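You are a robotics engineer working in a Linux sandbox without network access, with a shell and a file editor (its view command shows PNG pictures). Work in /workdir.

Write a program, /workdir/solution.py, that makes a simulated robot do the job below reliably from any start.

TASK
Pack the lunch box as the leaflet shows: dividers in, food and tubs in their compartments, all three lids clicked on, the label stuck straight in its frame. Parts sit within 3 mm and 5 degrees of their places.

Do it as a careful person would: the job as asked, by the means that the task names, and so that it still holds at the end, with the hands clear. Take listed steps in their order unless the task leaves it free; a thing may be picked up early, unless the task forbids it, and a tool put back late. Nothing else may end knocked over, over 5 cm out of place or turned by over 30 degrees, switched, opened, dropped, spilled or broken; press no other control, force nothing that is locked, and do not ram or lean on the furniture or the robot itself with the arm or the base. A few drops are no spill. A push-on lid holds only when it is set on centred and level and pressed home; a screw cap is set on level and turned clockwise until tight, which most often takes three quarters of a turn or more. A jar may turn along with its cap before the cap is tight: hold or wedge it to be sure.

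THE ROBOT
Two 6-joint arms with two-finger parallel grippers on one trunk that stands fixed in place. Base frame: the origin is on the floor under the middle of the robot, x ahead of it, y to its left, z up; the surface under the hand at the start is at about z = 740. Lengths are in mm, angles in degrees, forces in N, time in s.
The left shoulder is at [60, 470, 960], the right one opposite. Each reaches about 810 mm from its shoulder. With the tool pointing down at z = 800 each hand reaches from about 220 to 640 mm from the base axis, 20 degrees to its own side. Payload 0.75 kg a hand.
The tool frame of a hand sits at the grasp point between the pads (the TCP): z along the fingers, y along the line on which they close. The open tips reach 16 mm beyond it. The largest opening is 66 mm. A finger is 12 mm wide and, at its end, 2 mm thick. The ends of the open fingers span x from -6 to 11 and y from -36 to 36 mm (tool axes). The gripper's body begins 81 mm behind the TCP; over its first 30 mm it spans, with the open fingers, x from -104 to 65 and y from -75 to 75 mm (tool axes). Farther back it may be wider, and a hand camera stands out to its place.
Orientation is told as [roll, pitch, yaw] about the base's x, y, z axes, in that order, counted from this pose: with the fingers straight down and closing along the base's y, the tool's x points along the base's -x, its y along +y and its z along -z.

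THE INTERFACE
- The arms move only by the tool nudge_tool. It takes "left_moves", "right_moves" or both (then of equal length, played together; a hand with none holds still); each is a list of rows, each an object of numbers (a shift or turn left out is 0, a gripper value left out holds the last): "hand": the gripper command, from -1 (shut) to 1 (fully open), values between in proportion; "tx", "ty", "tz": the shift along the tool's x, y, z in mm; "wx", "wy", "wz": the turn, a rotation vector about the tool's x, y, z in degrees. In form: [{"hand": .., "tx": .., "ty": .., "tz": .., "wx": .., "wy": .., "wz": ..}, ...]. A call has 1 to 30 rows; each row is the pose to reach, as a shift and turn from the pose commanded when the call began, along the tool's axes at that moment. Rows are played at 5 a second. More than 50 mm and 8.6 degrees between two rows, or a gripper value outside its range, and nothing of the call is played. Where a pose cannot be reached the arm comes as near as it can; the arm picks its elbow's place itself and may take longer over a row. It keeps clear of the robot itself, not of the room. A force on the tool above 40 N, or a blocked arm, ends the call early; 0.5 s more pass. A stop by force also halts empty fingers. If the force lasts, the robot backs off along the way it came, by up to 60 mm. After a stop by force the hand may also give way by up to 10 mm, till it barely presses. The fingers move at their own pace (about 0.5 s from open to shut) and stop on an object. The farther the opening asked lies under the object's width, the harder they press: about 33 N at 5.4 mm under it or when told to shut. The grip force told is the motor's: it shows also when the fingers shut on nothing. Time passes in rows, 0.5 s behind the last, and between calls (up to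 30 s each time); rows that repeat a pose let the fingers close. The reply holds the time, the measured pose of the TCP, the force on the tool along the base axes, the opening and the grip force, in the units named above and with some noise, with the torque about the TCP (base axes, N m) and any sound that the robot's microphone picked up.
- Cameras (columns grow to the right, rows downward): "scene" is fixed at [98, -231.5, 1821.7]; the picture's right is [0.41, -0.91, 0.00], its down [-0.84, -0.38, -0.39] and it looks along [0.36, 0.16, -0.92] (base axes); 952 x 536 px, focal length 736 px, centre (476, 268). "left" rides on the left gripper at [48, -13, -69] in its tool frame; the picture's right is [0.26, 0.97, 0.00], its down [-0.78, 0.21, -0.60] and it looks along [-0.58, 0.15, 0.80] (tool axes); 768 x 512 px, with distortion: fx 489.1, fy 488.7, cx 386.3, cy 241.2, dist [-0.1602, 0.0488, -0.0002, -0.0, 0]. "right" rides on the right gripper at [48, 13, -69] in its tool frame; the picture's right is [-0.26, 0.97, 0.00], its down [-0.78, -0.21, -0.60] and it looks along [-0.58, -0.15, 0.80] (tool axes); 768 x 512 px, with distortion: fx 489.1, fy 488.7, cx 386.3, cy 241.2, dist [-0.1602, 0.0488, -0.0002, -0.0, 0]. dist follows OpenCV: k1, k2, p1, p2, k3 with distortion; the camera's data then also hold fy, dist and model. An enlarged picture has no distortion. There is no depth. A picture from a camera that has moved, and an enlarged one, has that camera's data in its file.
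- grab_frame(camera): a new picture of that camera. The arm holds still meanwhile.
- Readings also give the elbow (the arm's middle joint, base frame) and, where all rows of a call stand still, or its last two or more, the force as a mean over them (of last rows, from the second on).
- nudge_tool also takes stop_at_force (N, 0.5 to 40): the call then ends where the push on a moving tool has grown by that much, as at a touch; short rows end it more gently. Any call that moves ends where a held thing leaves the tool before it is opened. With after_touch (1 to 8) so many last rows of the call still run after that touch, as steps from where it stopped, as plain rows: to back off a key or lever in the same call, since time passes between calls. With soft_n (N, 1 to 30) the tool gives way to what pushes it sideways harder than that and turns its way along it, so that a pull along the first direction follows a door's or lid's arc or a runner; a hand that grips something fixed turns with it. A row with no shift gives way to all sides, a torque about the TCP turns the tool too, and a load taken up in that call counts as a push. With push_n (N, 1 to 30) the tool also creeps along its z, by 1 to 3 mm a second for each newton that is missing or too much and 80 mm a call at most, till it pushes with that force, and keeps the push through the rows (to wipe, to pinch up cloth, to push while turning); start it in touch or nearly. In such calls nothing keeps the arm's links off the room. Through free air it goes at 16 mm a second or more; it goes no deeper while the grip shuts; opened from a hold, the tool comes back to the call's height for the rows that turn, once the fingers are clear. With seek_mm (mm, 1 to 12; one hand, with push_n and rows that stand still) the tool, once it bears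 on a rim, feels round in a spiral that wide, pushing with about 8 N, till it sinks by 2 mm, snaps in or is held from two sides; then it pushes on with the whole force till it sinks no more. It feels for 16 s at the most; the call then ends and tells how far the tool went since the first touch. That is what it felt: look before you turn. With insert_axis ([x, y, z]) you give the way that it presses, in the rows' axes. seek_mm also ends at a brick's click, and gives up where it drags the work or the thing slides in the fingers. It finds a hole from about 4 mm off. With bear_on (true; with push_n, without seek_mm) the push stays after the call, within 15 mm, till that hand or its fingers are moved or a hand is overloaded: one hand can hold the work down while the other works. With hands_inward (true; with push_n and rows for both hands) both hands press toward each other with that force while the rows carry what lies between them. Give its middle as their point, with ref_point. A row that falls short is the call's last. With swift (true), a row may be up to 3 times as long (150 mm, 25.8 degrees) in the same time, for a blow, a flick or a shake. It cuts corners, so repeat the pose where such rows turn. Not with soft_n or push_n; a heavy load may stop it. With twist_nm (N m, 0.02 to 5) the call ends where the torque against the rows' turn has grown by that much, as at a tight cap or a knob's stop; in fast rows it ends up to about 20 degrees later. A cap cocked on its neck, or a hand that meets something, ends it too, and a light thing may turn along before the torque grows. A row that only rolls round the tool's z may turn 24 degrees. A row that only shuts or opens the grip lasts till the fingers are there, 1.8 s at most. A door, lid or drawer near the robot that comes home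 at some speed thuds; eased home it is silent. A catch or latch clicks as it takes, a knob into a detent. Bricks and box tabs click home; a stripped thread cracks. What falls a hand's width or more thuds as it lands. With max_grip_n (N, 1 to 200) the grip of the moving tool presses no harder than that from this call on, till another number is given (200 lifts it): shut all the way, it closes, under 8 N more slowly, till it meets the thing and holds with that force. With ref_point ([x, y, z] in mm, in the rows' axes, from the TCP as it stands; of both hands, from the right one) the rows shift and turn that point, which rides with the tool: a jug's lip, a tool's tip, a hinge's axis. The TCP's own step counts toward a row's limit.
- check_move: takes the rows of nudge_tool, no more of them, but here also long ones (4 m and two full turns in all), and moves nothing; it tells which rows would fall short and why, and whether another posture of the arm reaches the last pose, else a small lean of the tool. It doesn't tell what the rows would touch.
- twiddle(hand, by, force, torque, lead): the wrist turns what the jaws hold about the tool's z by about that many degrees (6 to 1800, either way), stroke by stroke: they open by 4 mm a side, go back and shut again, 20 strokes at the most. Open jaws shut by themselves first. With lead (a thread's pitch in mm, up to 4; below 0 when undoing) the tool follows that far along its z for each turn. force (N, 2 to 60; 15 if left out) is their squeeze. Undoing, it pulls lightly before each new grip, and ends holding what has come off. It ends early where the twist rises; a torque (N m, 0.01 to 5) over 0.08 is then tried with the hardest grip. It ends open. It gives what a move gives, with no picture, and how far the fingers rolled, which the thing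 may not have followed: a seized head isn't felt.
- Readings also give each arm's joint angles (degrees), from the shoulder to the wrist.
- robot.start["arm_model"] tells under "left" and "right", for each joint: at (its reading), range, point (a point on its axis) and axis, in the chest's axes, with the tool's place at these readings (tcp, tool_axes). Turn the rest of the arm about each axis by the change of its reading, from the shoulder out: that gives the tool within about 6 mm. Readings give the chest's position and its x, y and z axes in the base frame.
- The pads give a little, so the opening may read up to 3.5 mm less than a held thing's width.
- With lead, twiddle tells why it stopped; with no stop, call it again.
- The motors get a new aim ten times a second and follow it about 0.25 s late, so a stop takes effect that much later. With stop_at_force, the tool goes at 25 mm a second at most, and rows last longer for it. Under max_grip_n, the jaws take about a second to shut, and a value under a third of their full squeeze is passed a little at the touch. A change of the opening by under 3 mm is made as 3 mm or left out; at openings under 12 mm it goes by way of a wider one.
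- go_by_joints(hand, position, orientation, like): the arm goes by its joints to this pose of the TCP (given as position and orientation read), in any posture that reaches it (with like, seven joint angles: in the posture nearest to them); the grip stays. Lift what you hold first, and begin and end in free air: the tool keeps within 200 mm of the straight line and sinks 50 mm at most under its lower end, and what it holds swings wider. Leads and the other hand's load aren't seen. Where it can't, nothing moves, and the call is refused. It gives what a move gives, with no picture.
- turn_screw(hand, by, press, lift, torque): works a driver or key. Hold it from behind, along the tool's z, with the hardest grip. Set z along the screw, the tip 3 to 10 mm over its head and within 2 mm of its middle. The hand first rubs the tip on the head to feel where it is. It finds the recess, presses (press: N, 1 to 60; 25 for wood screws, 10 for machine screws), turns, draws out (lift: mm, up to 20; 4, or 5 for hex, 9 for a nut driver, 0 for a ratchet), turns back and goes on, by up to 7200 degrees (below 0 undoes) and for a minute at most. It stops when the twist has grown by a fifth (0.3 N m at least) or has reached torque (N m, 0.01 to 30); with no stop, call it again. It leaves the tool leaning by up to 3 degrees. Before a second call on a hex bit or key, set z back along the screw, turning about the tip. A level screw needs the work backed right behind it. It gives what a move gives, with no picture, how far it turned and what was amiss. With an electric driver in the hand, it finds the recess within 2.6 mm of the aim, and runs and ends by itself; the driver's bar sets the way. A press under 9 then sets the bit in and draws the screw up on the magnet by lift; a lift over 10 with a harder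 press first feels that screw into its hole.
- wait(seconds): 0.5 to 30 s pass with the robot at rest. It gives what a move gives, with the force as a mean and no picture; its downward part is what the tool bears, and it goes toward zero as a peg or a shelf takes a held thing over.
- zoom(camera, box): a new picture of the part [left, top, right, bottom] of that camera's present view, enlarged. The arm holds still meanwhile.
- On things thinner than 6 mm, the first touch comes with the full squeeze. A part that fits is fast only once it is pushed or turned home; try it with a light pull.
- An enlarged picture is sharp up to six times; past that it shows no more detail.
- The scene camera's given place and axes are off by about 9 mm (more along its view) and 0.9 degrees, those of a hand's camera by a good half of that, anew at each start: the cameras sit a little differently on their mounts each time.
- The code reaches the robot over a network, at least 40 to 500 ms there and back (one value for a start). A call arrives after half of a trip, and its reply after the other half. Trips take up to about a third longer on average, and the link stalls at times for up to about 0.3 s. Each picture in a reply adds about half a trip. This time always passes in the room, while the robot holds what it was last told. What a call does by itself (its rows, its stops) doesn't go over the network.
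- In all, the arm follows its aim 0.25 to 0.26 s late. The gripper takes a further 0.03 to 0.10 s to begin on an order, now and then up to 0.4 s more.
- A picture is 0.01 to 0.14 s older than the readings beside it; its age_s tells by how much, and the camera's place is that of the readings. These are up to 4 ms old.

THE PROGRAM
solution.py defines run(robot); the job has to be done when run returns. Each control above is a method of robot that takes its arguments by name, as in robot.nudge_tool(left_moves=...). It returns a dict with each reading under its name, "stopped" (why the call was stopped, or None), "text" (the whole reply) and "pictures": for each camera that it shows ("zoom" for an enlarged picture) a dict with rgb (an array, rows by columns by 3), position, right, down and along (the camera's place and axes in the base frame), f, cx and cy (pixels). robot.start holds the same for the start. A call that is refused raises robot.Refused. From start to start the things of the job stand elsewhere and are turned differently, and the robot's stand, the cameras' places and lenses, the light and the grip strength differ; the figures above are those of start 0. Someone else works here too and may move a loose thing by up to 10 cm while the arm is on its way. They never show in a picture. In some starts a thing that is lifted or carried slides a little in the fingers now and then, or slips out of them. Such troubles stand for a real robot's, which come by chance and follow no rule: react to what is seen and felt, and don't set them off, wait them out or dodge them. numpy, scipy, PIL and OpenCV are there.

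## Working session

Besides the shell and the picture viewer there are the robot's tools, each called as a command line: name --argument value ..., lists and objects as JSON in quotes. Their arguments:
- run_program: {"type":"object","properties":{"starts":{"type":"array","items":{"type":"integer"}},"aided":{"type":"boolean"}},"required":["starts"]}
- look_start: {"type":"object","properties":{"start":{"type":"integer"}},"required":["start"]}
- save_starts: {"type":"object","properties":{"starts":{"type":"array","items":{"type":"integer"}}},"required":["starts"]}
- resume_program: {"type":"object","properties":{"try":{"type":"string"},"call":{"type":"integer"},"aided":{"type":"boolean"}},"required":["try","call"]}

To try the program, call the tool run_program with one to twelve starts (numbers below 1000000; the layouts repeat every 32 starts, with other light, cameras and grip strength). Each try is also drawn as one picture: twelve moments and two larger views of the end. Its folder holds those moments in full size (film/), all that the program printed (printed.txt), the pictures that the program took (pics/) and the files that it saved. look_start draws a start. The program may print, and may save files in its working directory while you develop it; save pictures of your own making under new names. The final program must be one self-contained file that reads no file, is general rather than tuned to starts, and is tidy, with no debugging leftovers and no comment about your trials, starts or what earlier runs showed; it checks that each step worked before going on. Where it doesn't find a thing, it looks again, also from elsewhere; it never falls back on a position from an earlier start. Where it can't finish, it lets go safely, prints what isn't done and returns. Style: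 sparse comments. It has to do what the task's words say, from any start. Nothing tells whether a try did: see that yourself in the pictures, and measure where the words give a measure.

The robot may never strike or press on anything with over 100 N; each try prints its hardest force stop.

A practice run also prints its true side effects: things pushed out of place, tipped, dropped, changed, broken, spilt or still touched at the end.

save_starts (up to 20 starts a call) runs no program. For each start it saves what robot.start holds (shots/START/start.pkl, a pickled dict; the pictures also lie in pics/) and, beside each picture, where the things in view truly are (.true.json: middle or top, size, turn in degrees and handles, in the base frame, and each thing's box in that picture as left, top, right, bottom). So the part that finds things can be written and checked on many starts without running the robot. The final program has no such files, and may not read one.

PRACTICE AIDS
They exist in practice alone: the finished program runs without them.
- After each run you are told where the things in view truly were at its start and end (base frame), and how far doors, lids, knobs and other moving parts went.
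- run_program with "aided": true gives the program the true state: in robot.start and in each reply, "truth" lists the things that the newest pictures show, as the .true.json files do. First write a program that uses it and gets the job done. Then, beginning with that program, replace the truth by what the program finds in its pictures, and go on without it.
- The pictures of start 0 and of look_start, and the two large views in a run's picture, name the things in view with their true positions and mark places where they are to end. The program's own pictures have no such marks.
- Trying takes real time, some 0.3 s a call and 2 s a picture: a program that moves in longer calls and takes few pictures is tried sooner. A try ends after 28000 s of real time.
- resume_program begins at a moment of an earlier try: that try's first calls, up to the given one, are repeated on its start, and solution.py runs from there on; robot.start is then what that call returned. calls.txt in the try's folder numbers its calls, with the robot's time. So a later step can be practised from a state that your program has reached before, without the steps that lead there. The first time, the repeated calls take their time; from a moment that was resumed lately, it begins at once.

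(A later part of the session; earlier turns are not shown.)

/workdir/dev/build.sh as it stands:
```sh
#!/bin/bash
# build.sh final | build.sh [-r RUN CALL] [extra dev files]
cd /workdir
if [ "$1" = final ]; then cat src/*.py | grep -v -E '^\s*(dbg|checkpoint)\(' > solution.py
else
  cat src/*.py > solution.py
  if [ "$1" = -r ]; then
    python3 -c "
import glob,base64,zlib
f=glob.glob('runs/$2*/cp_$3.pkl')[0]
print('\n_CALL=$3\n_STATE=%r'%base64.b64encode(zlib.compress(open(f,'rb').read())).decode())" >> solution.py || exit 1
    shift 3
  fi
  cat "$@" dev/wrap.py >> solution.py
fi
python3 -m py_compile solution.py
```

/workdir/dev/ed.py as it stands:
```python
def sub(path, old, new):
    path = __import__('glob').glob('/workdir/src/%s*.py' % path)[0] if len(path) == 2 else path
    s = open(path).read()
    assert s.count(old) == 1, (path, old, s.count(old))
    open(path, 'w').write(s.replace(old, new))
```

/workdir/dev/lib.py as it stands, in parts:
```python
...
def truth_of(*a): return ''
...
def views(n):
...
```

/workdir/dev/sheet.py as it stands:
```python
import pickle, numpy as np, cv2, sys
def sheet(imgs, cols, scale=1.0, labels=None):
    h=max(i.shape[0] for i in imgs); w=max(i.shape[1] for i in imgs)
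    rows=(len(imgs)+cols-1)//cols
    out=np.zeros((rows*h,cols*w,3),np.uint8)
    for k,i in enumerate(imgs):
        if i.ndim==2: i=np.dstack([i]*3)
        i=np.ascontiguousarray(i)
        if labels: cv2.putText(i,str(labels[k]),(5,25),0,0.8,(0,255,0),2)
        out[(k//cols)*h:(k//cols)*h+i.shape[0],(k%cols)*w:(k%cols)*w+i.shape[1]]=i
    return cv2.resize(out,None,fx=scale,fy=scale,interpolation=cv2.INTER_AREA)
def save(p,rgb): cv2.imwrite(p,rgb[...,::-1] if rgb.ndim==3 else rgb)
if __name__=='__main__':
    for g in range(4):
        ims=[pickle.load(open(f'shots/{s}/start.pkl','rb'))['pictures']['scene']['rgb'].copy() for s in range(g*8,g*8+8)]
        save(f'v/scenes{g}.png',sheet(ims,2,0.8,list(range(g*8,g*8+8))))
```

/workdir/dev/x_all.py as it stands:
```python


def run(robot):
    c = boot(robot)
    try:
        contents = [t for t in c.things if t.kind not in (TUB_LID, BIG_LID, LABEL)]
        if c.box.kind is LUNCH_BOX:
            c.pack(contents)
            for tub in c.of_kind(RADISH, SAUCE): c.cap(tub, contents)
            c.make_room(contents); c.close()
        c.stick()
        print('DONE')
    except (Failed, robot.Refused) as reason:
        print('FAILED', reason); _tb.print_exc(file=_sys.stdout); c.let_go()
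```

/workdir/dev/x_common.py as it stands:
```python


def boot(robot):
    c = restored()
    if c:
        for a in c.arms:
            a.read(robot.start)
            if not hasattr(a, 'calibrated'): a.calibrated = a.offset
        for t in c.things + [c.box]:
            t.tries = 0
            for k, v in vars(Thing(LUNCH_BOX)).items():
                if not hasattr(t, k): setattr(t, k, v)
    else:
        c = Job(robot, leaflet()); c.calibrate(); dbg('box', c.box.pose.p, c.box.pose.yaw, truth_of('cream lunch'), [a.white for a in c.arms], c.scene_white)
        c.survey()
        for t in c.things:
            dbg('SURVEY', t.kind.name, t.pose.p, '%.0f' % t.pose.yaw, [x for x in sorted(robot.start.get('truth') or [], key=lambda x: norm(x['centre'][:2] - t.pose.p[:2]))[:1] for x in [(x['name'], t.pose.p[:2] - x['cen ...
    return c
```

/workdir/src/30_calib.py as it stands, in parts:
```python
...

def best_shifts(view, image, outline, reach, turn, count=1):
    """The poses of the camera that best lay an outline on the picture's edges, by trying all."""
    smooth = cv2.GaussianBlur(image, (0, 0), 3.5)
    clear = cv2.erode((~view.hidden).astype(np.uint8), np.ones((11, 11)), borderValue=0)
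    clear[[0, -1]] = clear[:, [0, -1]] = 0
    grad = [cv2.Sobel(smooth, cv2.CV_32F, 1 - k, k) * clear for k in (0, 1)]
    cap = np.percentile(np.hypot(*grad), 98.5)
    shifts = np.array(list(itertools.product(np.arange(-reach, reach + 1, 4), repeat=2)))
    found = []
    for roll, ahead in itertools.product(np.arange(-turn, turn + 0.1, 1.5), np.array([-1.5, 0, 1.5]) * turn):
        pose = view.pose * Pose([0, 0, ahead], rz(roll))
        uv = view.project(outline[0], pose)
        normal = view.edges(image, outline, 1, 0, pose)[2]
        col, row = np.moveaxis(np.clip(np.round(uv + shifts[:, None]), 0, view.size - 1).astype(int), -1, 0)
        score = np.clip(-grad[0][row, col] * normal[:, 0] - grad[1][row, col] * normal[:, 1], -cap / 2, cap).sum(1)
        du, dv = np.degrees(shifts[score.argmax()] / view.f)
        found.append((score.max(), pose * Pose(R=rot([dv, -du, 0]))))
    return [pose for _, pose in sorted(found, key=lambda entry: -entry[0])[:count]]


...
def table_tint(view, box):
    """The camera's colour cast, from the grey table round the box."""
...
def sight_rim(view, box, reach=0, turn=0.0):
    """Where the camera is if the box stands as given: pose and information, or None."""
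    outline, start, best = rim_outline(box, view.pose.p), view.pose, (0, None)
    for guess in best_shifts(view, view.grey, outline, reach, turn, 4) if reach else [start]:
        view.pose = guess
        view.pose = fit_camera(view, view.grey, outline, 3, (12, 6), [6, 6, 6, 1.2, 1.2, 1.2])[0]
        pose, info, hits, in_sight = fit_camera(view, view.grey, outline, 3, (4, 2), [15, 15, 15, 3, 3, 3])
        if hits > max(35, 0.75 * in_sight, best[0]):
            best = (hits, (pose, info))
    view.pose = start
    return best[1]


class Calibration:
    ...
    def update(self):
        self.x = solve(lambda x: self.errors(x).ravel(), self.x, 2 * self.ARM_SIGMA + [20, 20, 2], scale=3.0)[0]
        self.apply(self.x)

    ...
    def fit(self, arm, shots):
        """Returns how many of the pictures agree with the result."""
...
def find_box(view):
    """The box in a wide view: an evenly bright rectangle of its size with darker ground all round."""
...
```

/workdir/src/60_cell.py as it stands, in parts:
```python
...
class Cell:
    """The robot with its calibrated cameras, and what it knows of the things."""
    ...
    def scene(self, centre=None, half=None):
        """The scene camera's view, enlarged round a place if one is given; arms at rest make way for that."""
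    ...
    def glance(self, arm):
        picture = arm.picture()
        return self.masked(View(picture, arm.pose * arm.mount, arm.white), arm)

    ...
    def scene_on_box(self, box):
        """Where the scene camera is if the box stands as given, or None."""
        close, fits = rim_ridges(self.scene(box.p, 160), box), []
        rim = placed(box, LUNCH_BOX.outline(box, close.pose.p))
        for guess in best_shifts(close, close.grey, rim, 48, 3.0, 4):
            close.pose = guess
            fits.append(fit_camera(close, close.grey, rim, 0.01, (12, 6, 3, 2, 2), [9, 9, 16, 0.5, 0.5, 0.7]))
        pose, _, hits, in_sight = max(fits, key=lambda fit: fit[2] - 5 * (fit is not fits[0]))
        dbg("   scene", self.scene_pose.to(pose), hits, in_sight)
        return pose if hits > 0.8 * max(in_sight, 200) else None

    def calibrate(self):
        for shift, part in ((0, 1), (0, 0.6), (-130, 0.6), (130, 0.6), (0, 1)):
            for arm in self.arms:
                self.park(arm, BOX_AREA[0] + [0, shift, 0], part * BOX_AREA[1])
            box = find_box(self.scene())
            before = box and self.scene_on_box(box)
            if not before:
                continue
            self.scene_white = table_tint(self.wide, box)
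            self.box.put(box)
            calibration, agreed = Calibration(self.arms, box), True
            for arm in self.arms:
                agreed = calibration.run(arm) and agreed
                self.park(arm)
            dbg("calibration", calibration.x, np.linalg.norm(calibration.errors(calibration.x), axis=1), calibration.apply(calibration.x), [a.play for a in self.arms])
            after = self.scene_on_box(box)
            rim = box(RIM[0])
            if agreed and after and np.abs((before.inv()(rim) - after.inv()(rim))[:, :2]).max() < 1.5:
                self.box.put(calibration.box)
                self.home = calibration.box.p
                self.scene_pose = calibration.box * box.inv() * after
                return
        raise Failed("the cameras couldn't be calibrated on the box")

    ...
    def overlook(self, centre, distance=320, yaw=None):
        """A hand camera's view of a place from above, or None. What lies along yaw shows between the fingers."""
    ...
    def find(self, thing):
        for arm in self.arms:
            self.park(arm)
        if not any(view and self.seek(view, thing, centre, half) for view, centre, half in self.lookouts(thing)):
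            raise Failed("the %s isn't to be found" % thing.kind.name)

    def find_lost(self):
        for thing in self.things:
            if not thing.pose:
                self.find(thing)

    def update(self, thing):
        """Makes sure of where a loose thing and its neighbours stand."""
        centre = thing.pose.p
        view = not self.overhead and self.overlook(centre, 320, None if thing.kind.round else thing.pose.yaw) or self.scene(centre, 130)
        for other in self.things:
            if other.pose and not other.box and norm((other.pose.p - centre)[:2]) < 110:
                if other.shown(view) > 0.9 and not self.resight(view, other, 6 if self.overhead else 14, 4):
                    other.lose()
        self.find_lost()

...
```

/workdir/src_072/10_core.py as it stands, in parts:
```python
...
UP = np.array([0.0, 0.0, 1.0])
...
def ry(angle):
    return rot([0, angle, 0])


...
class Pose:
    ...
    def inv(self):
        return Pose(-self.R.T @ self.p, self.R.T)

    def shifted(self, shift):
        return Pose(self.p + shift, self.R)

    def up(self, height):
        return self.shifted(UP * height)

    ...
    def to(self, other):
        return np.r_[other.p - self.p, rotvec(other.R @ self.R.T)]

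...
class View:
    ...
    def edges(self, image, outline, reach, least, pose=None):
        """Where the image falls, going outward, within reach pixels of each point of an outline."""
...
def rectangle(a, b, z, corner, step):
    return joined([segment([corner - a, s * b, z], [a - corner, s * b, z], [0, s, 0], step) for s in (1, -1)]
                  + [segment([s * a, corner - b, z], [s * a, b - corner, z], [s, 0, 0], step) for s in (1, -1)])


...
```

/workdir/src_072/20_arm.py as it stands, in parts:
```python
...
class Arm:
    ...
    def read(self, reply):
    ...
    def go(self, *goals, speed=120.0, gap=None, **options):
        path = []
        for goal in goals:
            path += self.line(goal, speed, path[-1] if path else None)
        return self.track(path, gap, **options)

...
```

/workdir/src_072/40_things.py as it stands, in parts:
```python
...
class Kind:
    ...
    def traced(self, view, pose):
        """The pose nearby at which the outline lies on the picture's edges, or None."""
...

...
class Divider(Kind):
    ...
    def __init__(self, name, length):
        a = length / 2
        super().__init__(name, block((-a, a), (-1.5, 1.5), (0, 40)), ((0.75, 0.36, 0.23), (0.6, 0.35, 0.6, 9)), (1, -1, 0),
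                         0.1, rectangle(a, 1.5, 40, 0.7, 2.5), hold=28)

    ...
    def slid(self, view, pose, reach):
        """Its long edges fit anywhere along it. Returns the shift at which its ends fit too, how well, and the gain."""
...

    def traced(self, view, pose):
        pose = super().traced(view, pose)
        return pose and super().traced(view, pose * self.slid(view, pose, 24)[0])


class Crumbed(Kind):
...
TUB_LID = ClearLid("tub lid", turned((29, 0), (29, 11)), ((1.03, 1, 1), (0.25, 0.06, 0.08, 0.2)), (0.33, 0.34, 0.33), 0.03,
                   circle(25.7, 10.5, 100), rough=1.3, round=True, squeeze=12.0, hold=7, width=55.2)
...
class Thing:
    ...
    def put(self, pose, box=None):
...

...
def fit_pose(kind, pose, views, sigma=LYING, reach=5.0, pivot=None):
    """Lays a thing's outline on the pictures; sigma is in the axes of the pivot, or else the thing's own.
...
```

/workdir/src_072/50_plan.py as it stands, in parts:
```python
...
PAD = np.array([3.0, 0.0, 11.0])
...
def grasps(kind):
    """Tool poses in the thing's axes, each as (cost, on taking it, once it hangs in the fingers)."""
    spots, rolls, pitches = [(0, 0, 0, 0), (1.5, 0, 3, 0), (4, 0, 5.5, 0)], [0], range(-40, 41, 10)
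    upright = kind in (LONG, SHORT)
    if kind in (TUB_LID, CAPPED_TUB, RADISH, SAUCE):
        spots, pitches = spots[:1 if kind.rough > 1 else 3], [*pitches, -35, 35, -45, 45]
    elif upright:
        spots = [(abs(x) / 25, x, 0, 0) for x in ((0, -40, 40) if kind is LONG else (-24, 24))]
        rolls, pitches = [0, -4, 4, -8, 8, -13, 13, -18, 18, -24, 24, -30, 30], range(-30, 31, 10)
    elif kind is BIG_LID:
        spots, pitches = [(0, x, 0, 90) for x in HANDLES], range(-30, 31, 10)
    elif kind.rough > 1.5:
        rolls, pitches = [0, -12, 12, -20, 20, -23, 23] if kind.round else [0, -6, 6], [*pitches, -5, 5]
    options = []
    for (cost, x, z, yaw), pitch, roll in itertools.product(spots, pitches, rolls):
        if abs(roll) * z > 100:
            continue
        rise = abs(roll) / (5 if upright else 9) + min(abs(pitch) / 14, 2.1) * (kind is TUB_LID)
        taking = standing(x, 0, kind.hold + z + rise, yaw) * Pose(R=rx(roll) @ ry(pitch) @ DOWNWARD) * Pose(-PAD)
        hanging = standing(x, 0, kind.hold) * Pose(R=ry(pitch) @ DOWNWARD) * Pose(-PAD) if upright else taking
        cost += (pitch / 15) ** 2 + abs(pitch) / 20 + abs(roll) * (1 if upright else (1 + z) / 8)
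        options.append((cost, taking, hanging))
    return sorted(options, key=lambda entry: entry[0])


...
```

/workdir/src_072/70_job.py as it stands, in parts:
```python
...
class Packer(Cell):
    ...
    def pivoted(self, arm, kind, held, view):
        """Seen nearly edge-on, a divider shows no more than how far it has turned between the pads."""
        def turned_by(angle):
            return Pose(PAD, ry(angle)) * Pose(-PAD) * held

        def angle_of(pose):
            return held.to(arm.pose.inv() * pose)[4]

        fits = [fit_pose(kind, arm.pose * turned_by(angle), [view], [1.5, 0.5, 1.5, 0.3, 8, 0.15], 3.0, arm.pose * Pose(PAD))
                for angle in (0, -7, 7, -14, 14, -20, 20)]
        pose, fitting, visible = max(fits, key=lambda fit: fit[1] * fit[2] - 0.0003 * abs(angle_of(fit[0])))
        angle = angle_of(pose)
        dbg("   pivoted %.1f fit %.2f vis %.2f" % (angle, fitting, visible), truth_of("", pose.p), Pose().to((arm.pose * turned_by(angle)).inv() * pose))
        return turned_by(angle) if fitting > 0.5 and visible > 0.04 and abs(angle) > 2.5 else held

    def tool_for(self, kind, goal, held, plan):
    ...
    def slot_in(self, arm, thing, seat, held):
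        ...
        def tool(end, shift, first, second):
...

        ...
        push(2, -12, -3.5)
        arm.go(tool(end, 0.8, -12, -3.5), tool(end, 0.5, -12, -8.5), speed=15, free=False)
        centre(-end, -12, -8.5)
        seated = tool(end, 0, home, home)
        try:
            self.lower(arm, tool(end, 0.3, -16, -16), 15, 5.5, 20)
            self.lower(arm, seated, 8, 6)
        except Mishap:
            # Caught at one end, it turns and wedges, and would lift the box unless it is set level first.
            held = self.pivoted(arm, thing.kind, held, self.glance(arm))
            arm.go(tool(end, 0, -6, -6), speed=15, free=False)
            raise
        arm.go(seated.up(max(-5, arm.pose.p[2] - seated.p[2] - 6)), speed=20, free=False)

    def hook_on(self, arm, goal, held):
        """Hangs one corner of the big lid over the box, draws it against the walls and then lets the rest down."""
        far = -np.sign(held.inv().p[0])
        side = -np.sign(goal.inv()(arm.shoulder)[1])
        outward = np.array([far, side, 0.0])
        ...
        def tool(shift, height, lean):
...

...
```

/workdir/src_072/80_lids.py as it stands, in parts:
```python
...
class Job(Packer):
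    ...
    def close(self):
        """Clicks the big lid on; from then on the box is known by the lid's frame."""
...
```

View /workdir/v/a.png

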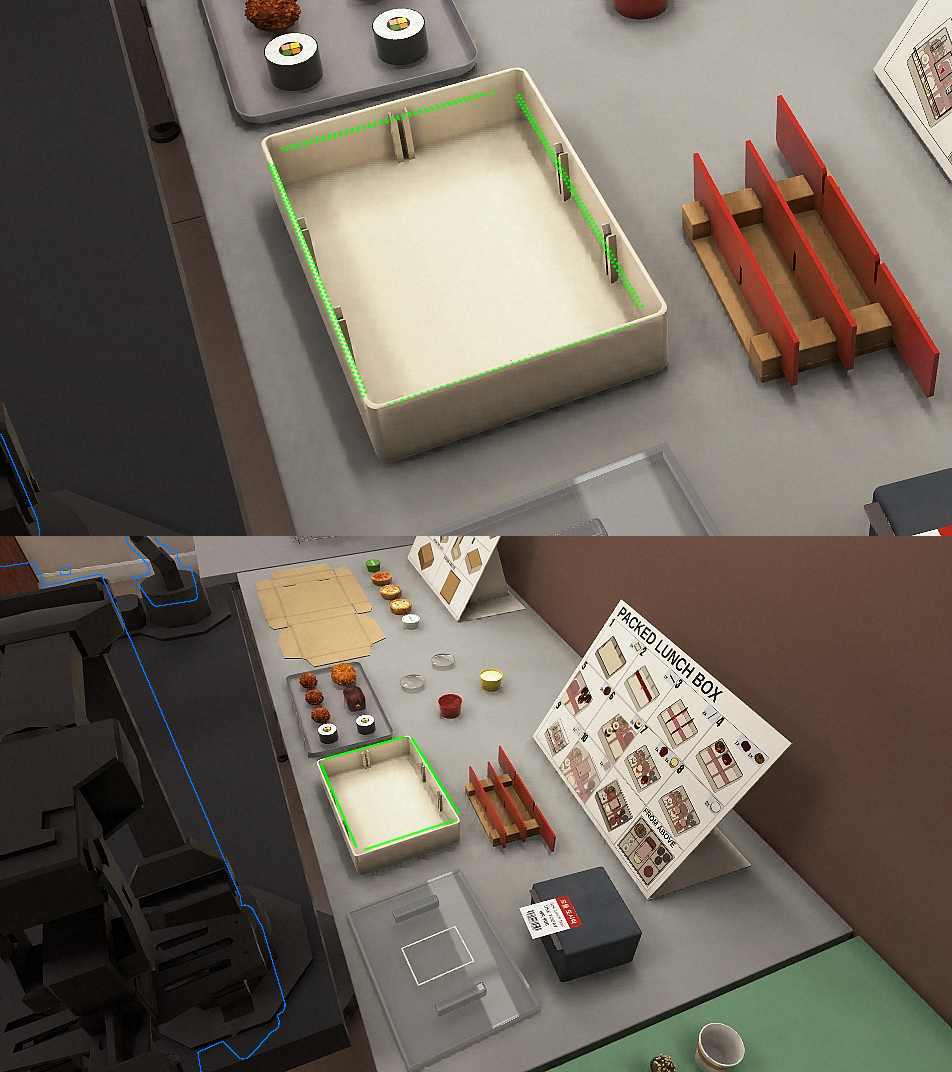

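```bash
cd /workdir && cat > /tmp/e.py <<'E'
exec(open('dev/ed.py').read())
sub('30','def best_shifts(view, image, outline, reach, turn, count=1):\n    """The poses of the camera that best lay an outline on the picture\'s edges, by trying all."""',
 'def best_shifts(view, outline, reach, turn, advances):\n    """The four poses of the camera that best lay an outline on the picture\'s edges, by trying all."""')
sub('30','smooth = cv2.GaussianBlur(image, (0, 0), 3.5)','smooth = cv2.GaussianBlur(view.grey, (0, 0), 3.5)')
sub('30','np.arange(-turn, turn + 0.1, 1.5), np.array([-1.5, 0, 1.5]) * turn):','np.arange(-turn, turn + 0.1, 1.5), advances):')
sub('30','normal = view.edges(image, outline, 1, 0, pose)[2]','normal = view.edges(view.grey, outline, 1, 0, pose)[2]')
sub('30','key=lambda entry: -entry[0])[:count]]','key=lambda entry: -entry[0])[:4]]')
sub('30','best_shifts(view, view.grey, outline, reach, turn, 4) if reach','best_shifts(view, outline, reach, turn, (-1.5 * turn, 0, 1.5 * turn)) if reach')
sub('60','best_shifts(close, close.grey, rim, 48, 3.0, 4)','best_shifts(close, rim, 48, 3.0, range(-60, 61, 15))')
sub('60','''            before = box and self.scene_on_box(box)
            if not before:
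                continue
            self.scene_white = table_tint(self.wide, box)
            self.box.put(box)
''','''            before = box and self.scene_on_box(box)
            if not before:
                continue
            self.scene_white = table_tint(self.wide, box)
            # The camera's place is told better than its aim.
            offset = (self.scene_pose.p - before.p) * [1, 1, 0]
            box, before = box.shifted(offset), before.shifted(offset)
            self.scene_pose = before
            self.box.put(box)
''')
# dividers
sub('40','0.1, rectangle(a, 1.5, 40, 0.7, 2.5), hold=28)','0.1, rectangle(a, 1.5, 40, 0.7, 2.5), hold=23)')
sub('50','rise = abs(roll) / (5 if upright else 9) + min(abs(pitch) / 14, 2.1) * (kind is TUB_LID)',
 'rise = abs(roll) / 5 + min(5, abs(roll) / 2.6) if upright else abs(roll) / 9 + min(abs(pitch) / 14, 2.1) * (kind is TUB_LID)')
sub('40','''        pose = super().traced(view, pose)
        return pose and super().traced(view, pose * self.slid(view, pose, 24)[0])
''','''        pose = super().traced(view, pose)
        shift, fitting, _ = self.slid(view, pose, 32) if pose else (None, 0, 0)
        return super().traced(view, pose * shift) if fitting > 0.8 else None
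''')
sub('70','''        """Seen nearly edge-on, a divider shows no more than how far it has turned between the pads."""
        def turned_by(angle):
            return Pose(PAD, ry(angle)) * Pose(-PAD) * held

        def angle_of(pose):
            return held.to(arm.pose.inv() * pose)[4]

        fits = [fit_pose(kind, arm.pose * turned_by(angle), [view], [1.5, 0.5, 1.5, 0.3, 8, 0.15], 3.0, arm.pose * Pose(PAD))
                for angle in (0, -7, 7, -14, 14, -20, 20)]
        pose, fitting, visible = max(fits, key=lambda fit: fit[1] * fit[2] - 0.0003 * abs(angle_of(fit[0])))
        angle = angle_of(pose)
        dbg("   pivoted %.1f fit %.2f vis %.2f" % (angle, fitting, visible), truth_of("", pose.p), Pose().to((arm.pose * turned_by(angle)).inv() * pose))
        return turned_by(angle) if fitting > 0.5 and visible > 0.04 and abs(angle) > 2.5 else held
''','''        """Seen nearly edge-on, a divider shows no more than how far it has turned and sunk between the pads."""
        def slipped(angle, drop):
            return Pose(PAD, ry(angle)) * Pose(-PAD) * held * Pose(-drop * UP)

        def slip(pose):
            seen = arm.pose.inv() * pose
            return np.array([held.to(seen)[4], seen.inv()(PAD)[2] - held.inv()(PAD)[2]])

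        fits = [fit_pose(kind, arm.pose * slipped(angle, drop), [view], [1.5, 0.2, 8, 0.15, 8, 0.15], 3.0, arm.pose * Pose(PAD))
                for drop in (0, 9) for angle in (0, -7, 7, -14, 14, -20, 20)]
        pose, fitting, visible = max(fits, key=lambda fit: fit[1] * fit[2] - 0.0003 * np.abs(slip(fit[0])).sum())
        angle, drop = slip(pose)
        dbg("   pivoted %.1f drop %.1f fit %.2f vis %.2f" % (angle, drop, fitting, visible), truth_of("", pose.p))
        return slipped(angle * (abs(angle) > 2.5), drop * (drop > 4.5)) if fitting > 0.5 and visible > 0.04 else held
''')
sub('70','''            # Caught at one end, it turns and wedges, and would lift the box unless it is set level first.
            held = self.pivoted(arm, thing.kind, held, self.glance(arm))
            arm.go(tool(end, 0, -6, -6), speed=15, free=False)
            raise
''','''            held = self.pivoted(arm, thing.kind, held, self.glance(arm))
            # Stopped level and nearly down, it is home and only hangs lower in the fingers than it seems to.
            stopped = (self.box.pose * seat).inv() * arm.pose * held
            dbg("      stopped", stopped.p, stopped.tilt)
            if stopped.p[2] > 11 or stopped.tilt > 4.5:
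                # Caught at one end, it turns and wedges, and would lift the box unless it is set level first.
                arm.go(tool(end, 0, -6, -6), speed=15, free=False)
                raise
''')
sub('70','arm.go(seated.up(max(-5, arm.pose.p[2] - seated.p[2] - 6)), speed=20, free=False)','arm.go(seated.up(max(-5, arm.pose.p[2] - seated.p[2] - 6)), speed=20, free=False)')
sub('60','''        """Makes sure of where a loose thing and its neighbours stand."""
        centre = thing.pose.p
        view = not self.overhead and self.overlook(centre, 320, None if thing.kind.round else thing.pose.yaw) or self.scene(centre, 130)
''','''        """Makes sure of where a loose thing and its neighbours stand; if it is lost, they may have gone with it."""
        last = thing.pose or thing.last
        centre, yaw = last.p, None if thing.kind.round else last.yaw
        view = not self.overhead and self.overlook(centre, 320, yaw) or self.scene(centre, 130)
''')
sub('70','''                if not thing.pose:
                    self.find(thing)
                if not thing.box and not spotted:''','''                if not thing.pose:
                    self.update(thing)
                if not thing.box and not spotted:''')
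E
python3 /tmp/e.py; grep -n "self.find(\|self.update(" src/*.py
cat > t_rim4.py <<'E'
exec(open('/workdir/dev/lib.py').read())
dbg=lambda *a:None
for d in sorted(glob.glob('runs/0[567]*_start*')):
    n=os.path.basename(d)
    if n[:3] not in('060','069','072'): continue
    V=views(n); ks=list(V)[:2]; w,v=V[ks[0]],V[ks[1]]
    box=find_box(w); b=[t for t in w.truth if 'cream' in t['name']][0]
    c=Cell.__new__(Cell); c.scene_pose=v.pose; c.scene=lambda *a:v; out=[]
    dbg=lambda *a:out.append(a)
    P=c.scene_on_box(box); 
    print(n,out[0][2:], 'guess',box.p[:2]-b['centre'][:2],'then',P and (box.p+v.pose.p-P.p)[:2]-b['centre'][:2])
E
python3 t_rim4.py
```

```text
src/30_calib.py:181:        self.update()
src/30_calib.py:185:            self.update()
src/60_cell.py:331:                self.find(thing)
src/70_job.py:431:                    self.update(thing)
src/70_job.py:433:                    self.update(thing)
src/80_lids.py:295:                    self.update(label)
060_start101 (374, 374) guess [29.  3.] then [27.52 -7.83]Traceback (most recent call last):
  File "/workdir/t_rim4.py", line 10, in <module>
    P=c.scene_on_box(box);
  File "<string>", line 1539, in scene_on_box
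AttributeError: 'NoneType' object has no attribute 'p'
```

```bash
cd /workdir && sed -i 's/ks=list(V)\[:2\]; w,v=V\[ks\[0\]\],V\[ks\[1\]\]/K=list(V); i=[j for j,k in enumerate(K[:6]) if "zoom" in V[k].name][0]; w,v=V[K[i-1]],V[K[i]]/' t_rim4.py && python3 t_rim4.py
```

```text
060_start101 (374, 374) guess [29.  3.] then [27.52 -7.83]Traceback (most recent call last):
  File "/workdir/t_rim4.py", line 6, in <module>
    V=views(n); K=list(V); i=[j for j,k in enumerate(K[:6]) if "zoom" in V[k].name][0]; w,v=V[K[i-1]],V[K[i]]
                             ~~~~~~~~~~~~~~~~~~~~~~~~~~~~~~~~~~~~~~~~~~~~~~~~~~~~~~^^^
IndexError: list index out of range
```

```bash
cd /workdir && sed -i 's/for j,k in enumerate(K\[:6\]) if "zoom" in V\[k\].name\]\[0\];/for j,k in enumerate(K[:6]) if "zoom" in V[k].name]\n    if not i: print(n,"no zoom"); continue\n    i=i[0];/' t_rim4.py && python3 t_rim4.py
```

```text
060_start101 (374, 374) guess [29.  3.] then [27.52 -7.83]
060_start102 no zoom
060_start103 (374, 374) guess [11.  9.] then [ 4.97 10.28]
060_start104 (374, 374) guess [-20. -10.] then [-9.6  -8.15]
060_start105 (373, 374) guess [-15.   0.] then [-7.07 -1.99]
060_start106 (374, 374) guess [22.  5.] then [17.75 -6.85]
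060_start107 (374, 374) guess [17. 16.] then [-2.45  8.23]
060_start108 (374, 374) guess [-8. -5.] then [1.65 3.97]
060_start109 (374, 374) guess [ 9. 20.] then [9.82 8.23]
060_start110 (374, 374) guess [-3.  4.] then [-0.23 -2.48]
060_start76 (374, 374) guess [-23.  13.] then [-13.34   3.65]
060_start79 (374, 374) guess [ 1. 17.] then [-5.93 14.  ]
069_start102 (334, 334) guess [-7.  8.] then [-7.33 -1.85]
069_start115 (282, 282) guess [-23.  10.] then [ 0.81 -8.1 ]
069_start203 (279, 279) guess [  5. -11.] then [-13.41  -2.56]
069_start296 (319, 319) guess [-8. 35.] then [11.04 -5.32]
072_start102 (334, 334) guess [-7.  8.] then [-7.33 -1.85]
072_start115 (282, 282) guess [-23.  10.] then [ 0.84 -8.08]
072_start134 (333, 334) guess [-22.   2.] then [-9.15  7.88]
072_start200 (319, 319) guess [-14.  -1.] then [3.24 8.97]
072_start203 (279, 279) guess [  5. -11.] then [-13.43  -2.56]
072_start212 (332, 334) guess [-13.  -3.] then [-10.92   7.43]
072_start230 (336, 337) guess [8. 2.] then [12.85  6.88]
072_start235 (279, 279) guess [17. 19.] then [-11.77   5.62]
072_start258 (374, 374) guess [-5. 22.] then [-1.19 -0.71]
072_start262 (334, 334) guess [11. 35.] then [-8.29  2.01]
072_start284 (332, 334) guess [-12. -22.] then [ -7.57 -10.63]
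072_start296 (319, 319) guess [-8. 35.] then [11.04 -5.32]
```

```bash
cd /workdir && dev/build.sh dev/x_common.py dev/x_all.py && rm -rf src_072 && cp -r src src_073
```

```text
(no output)
```

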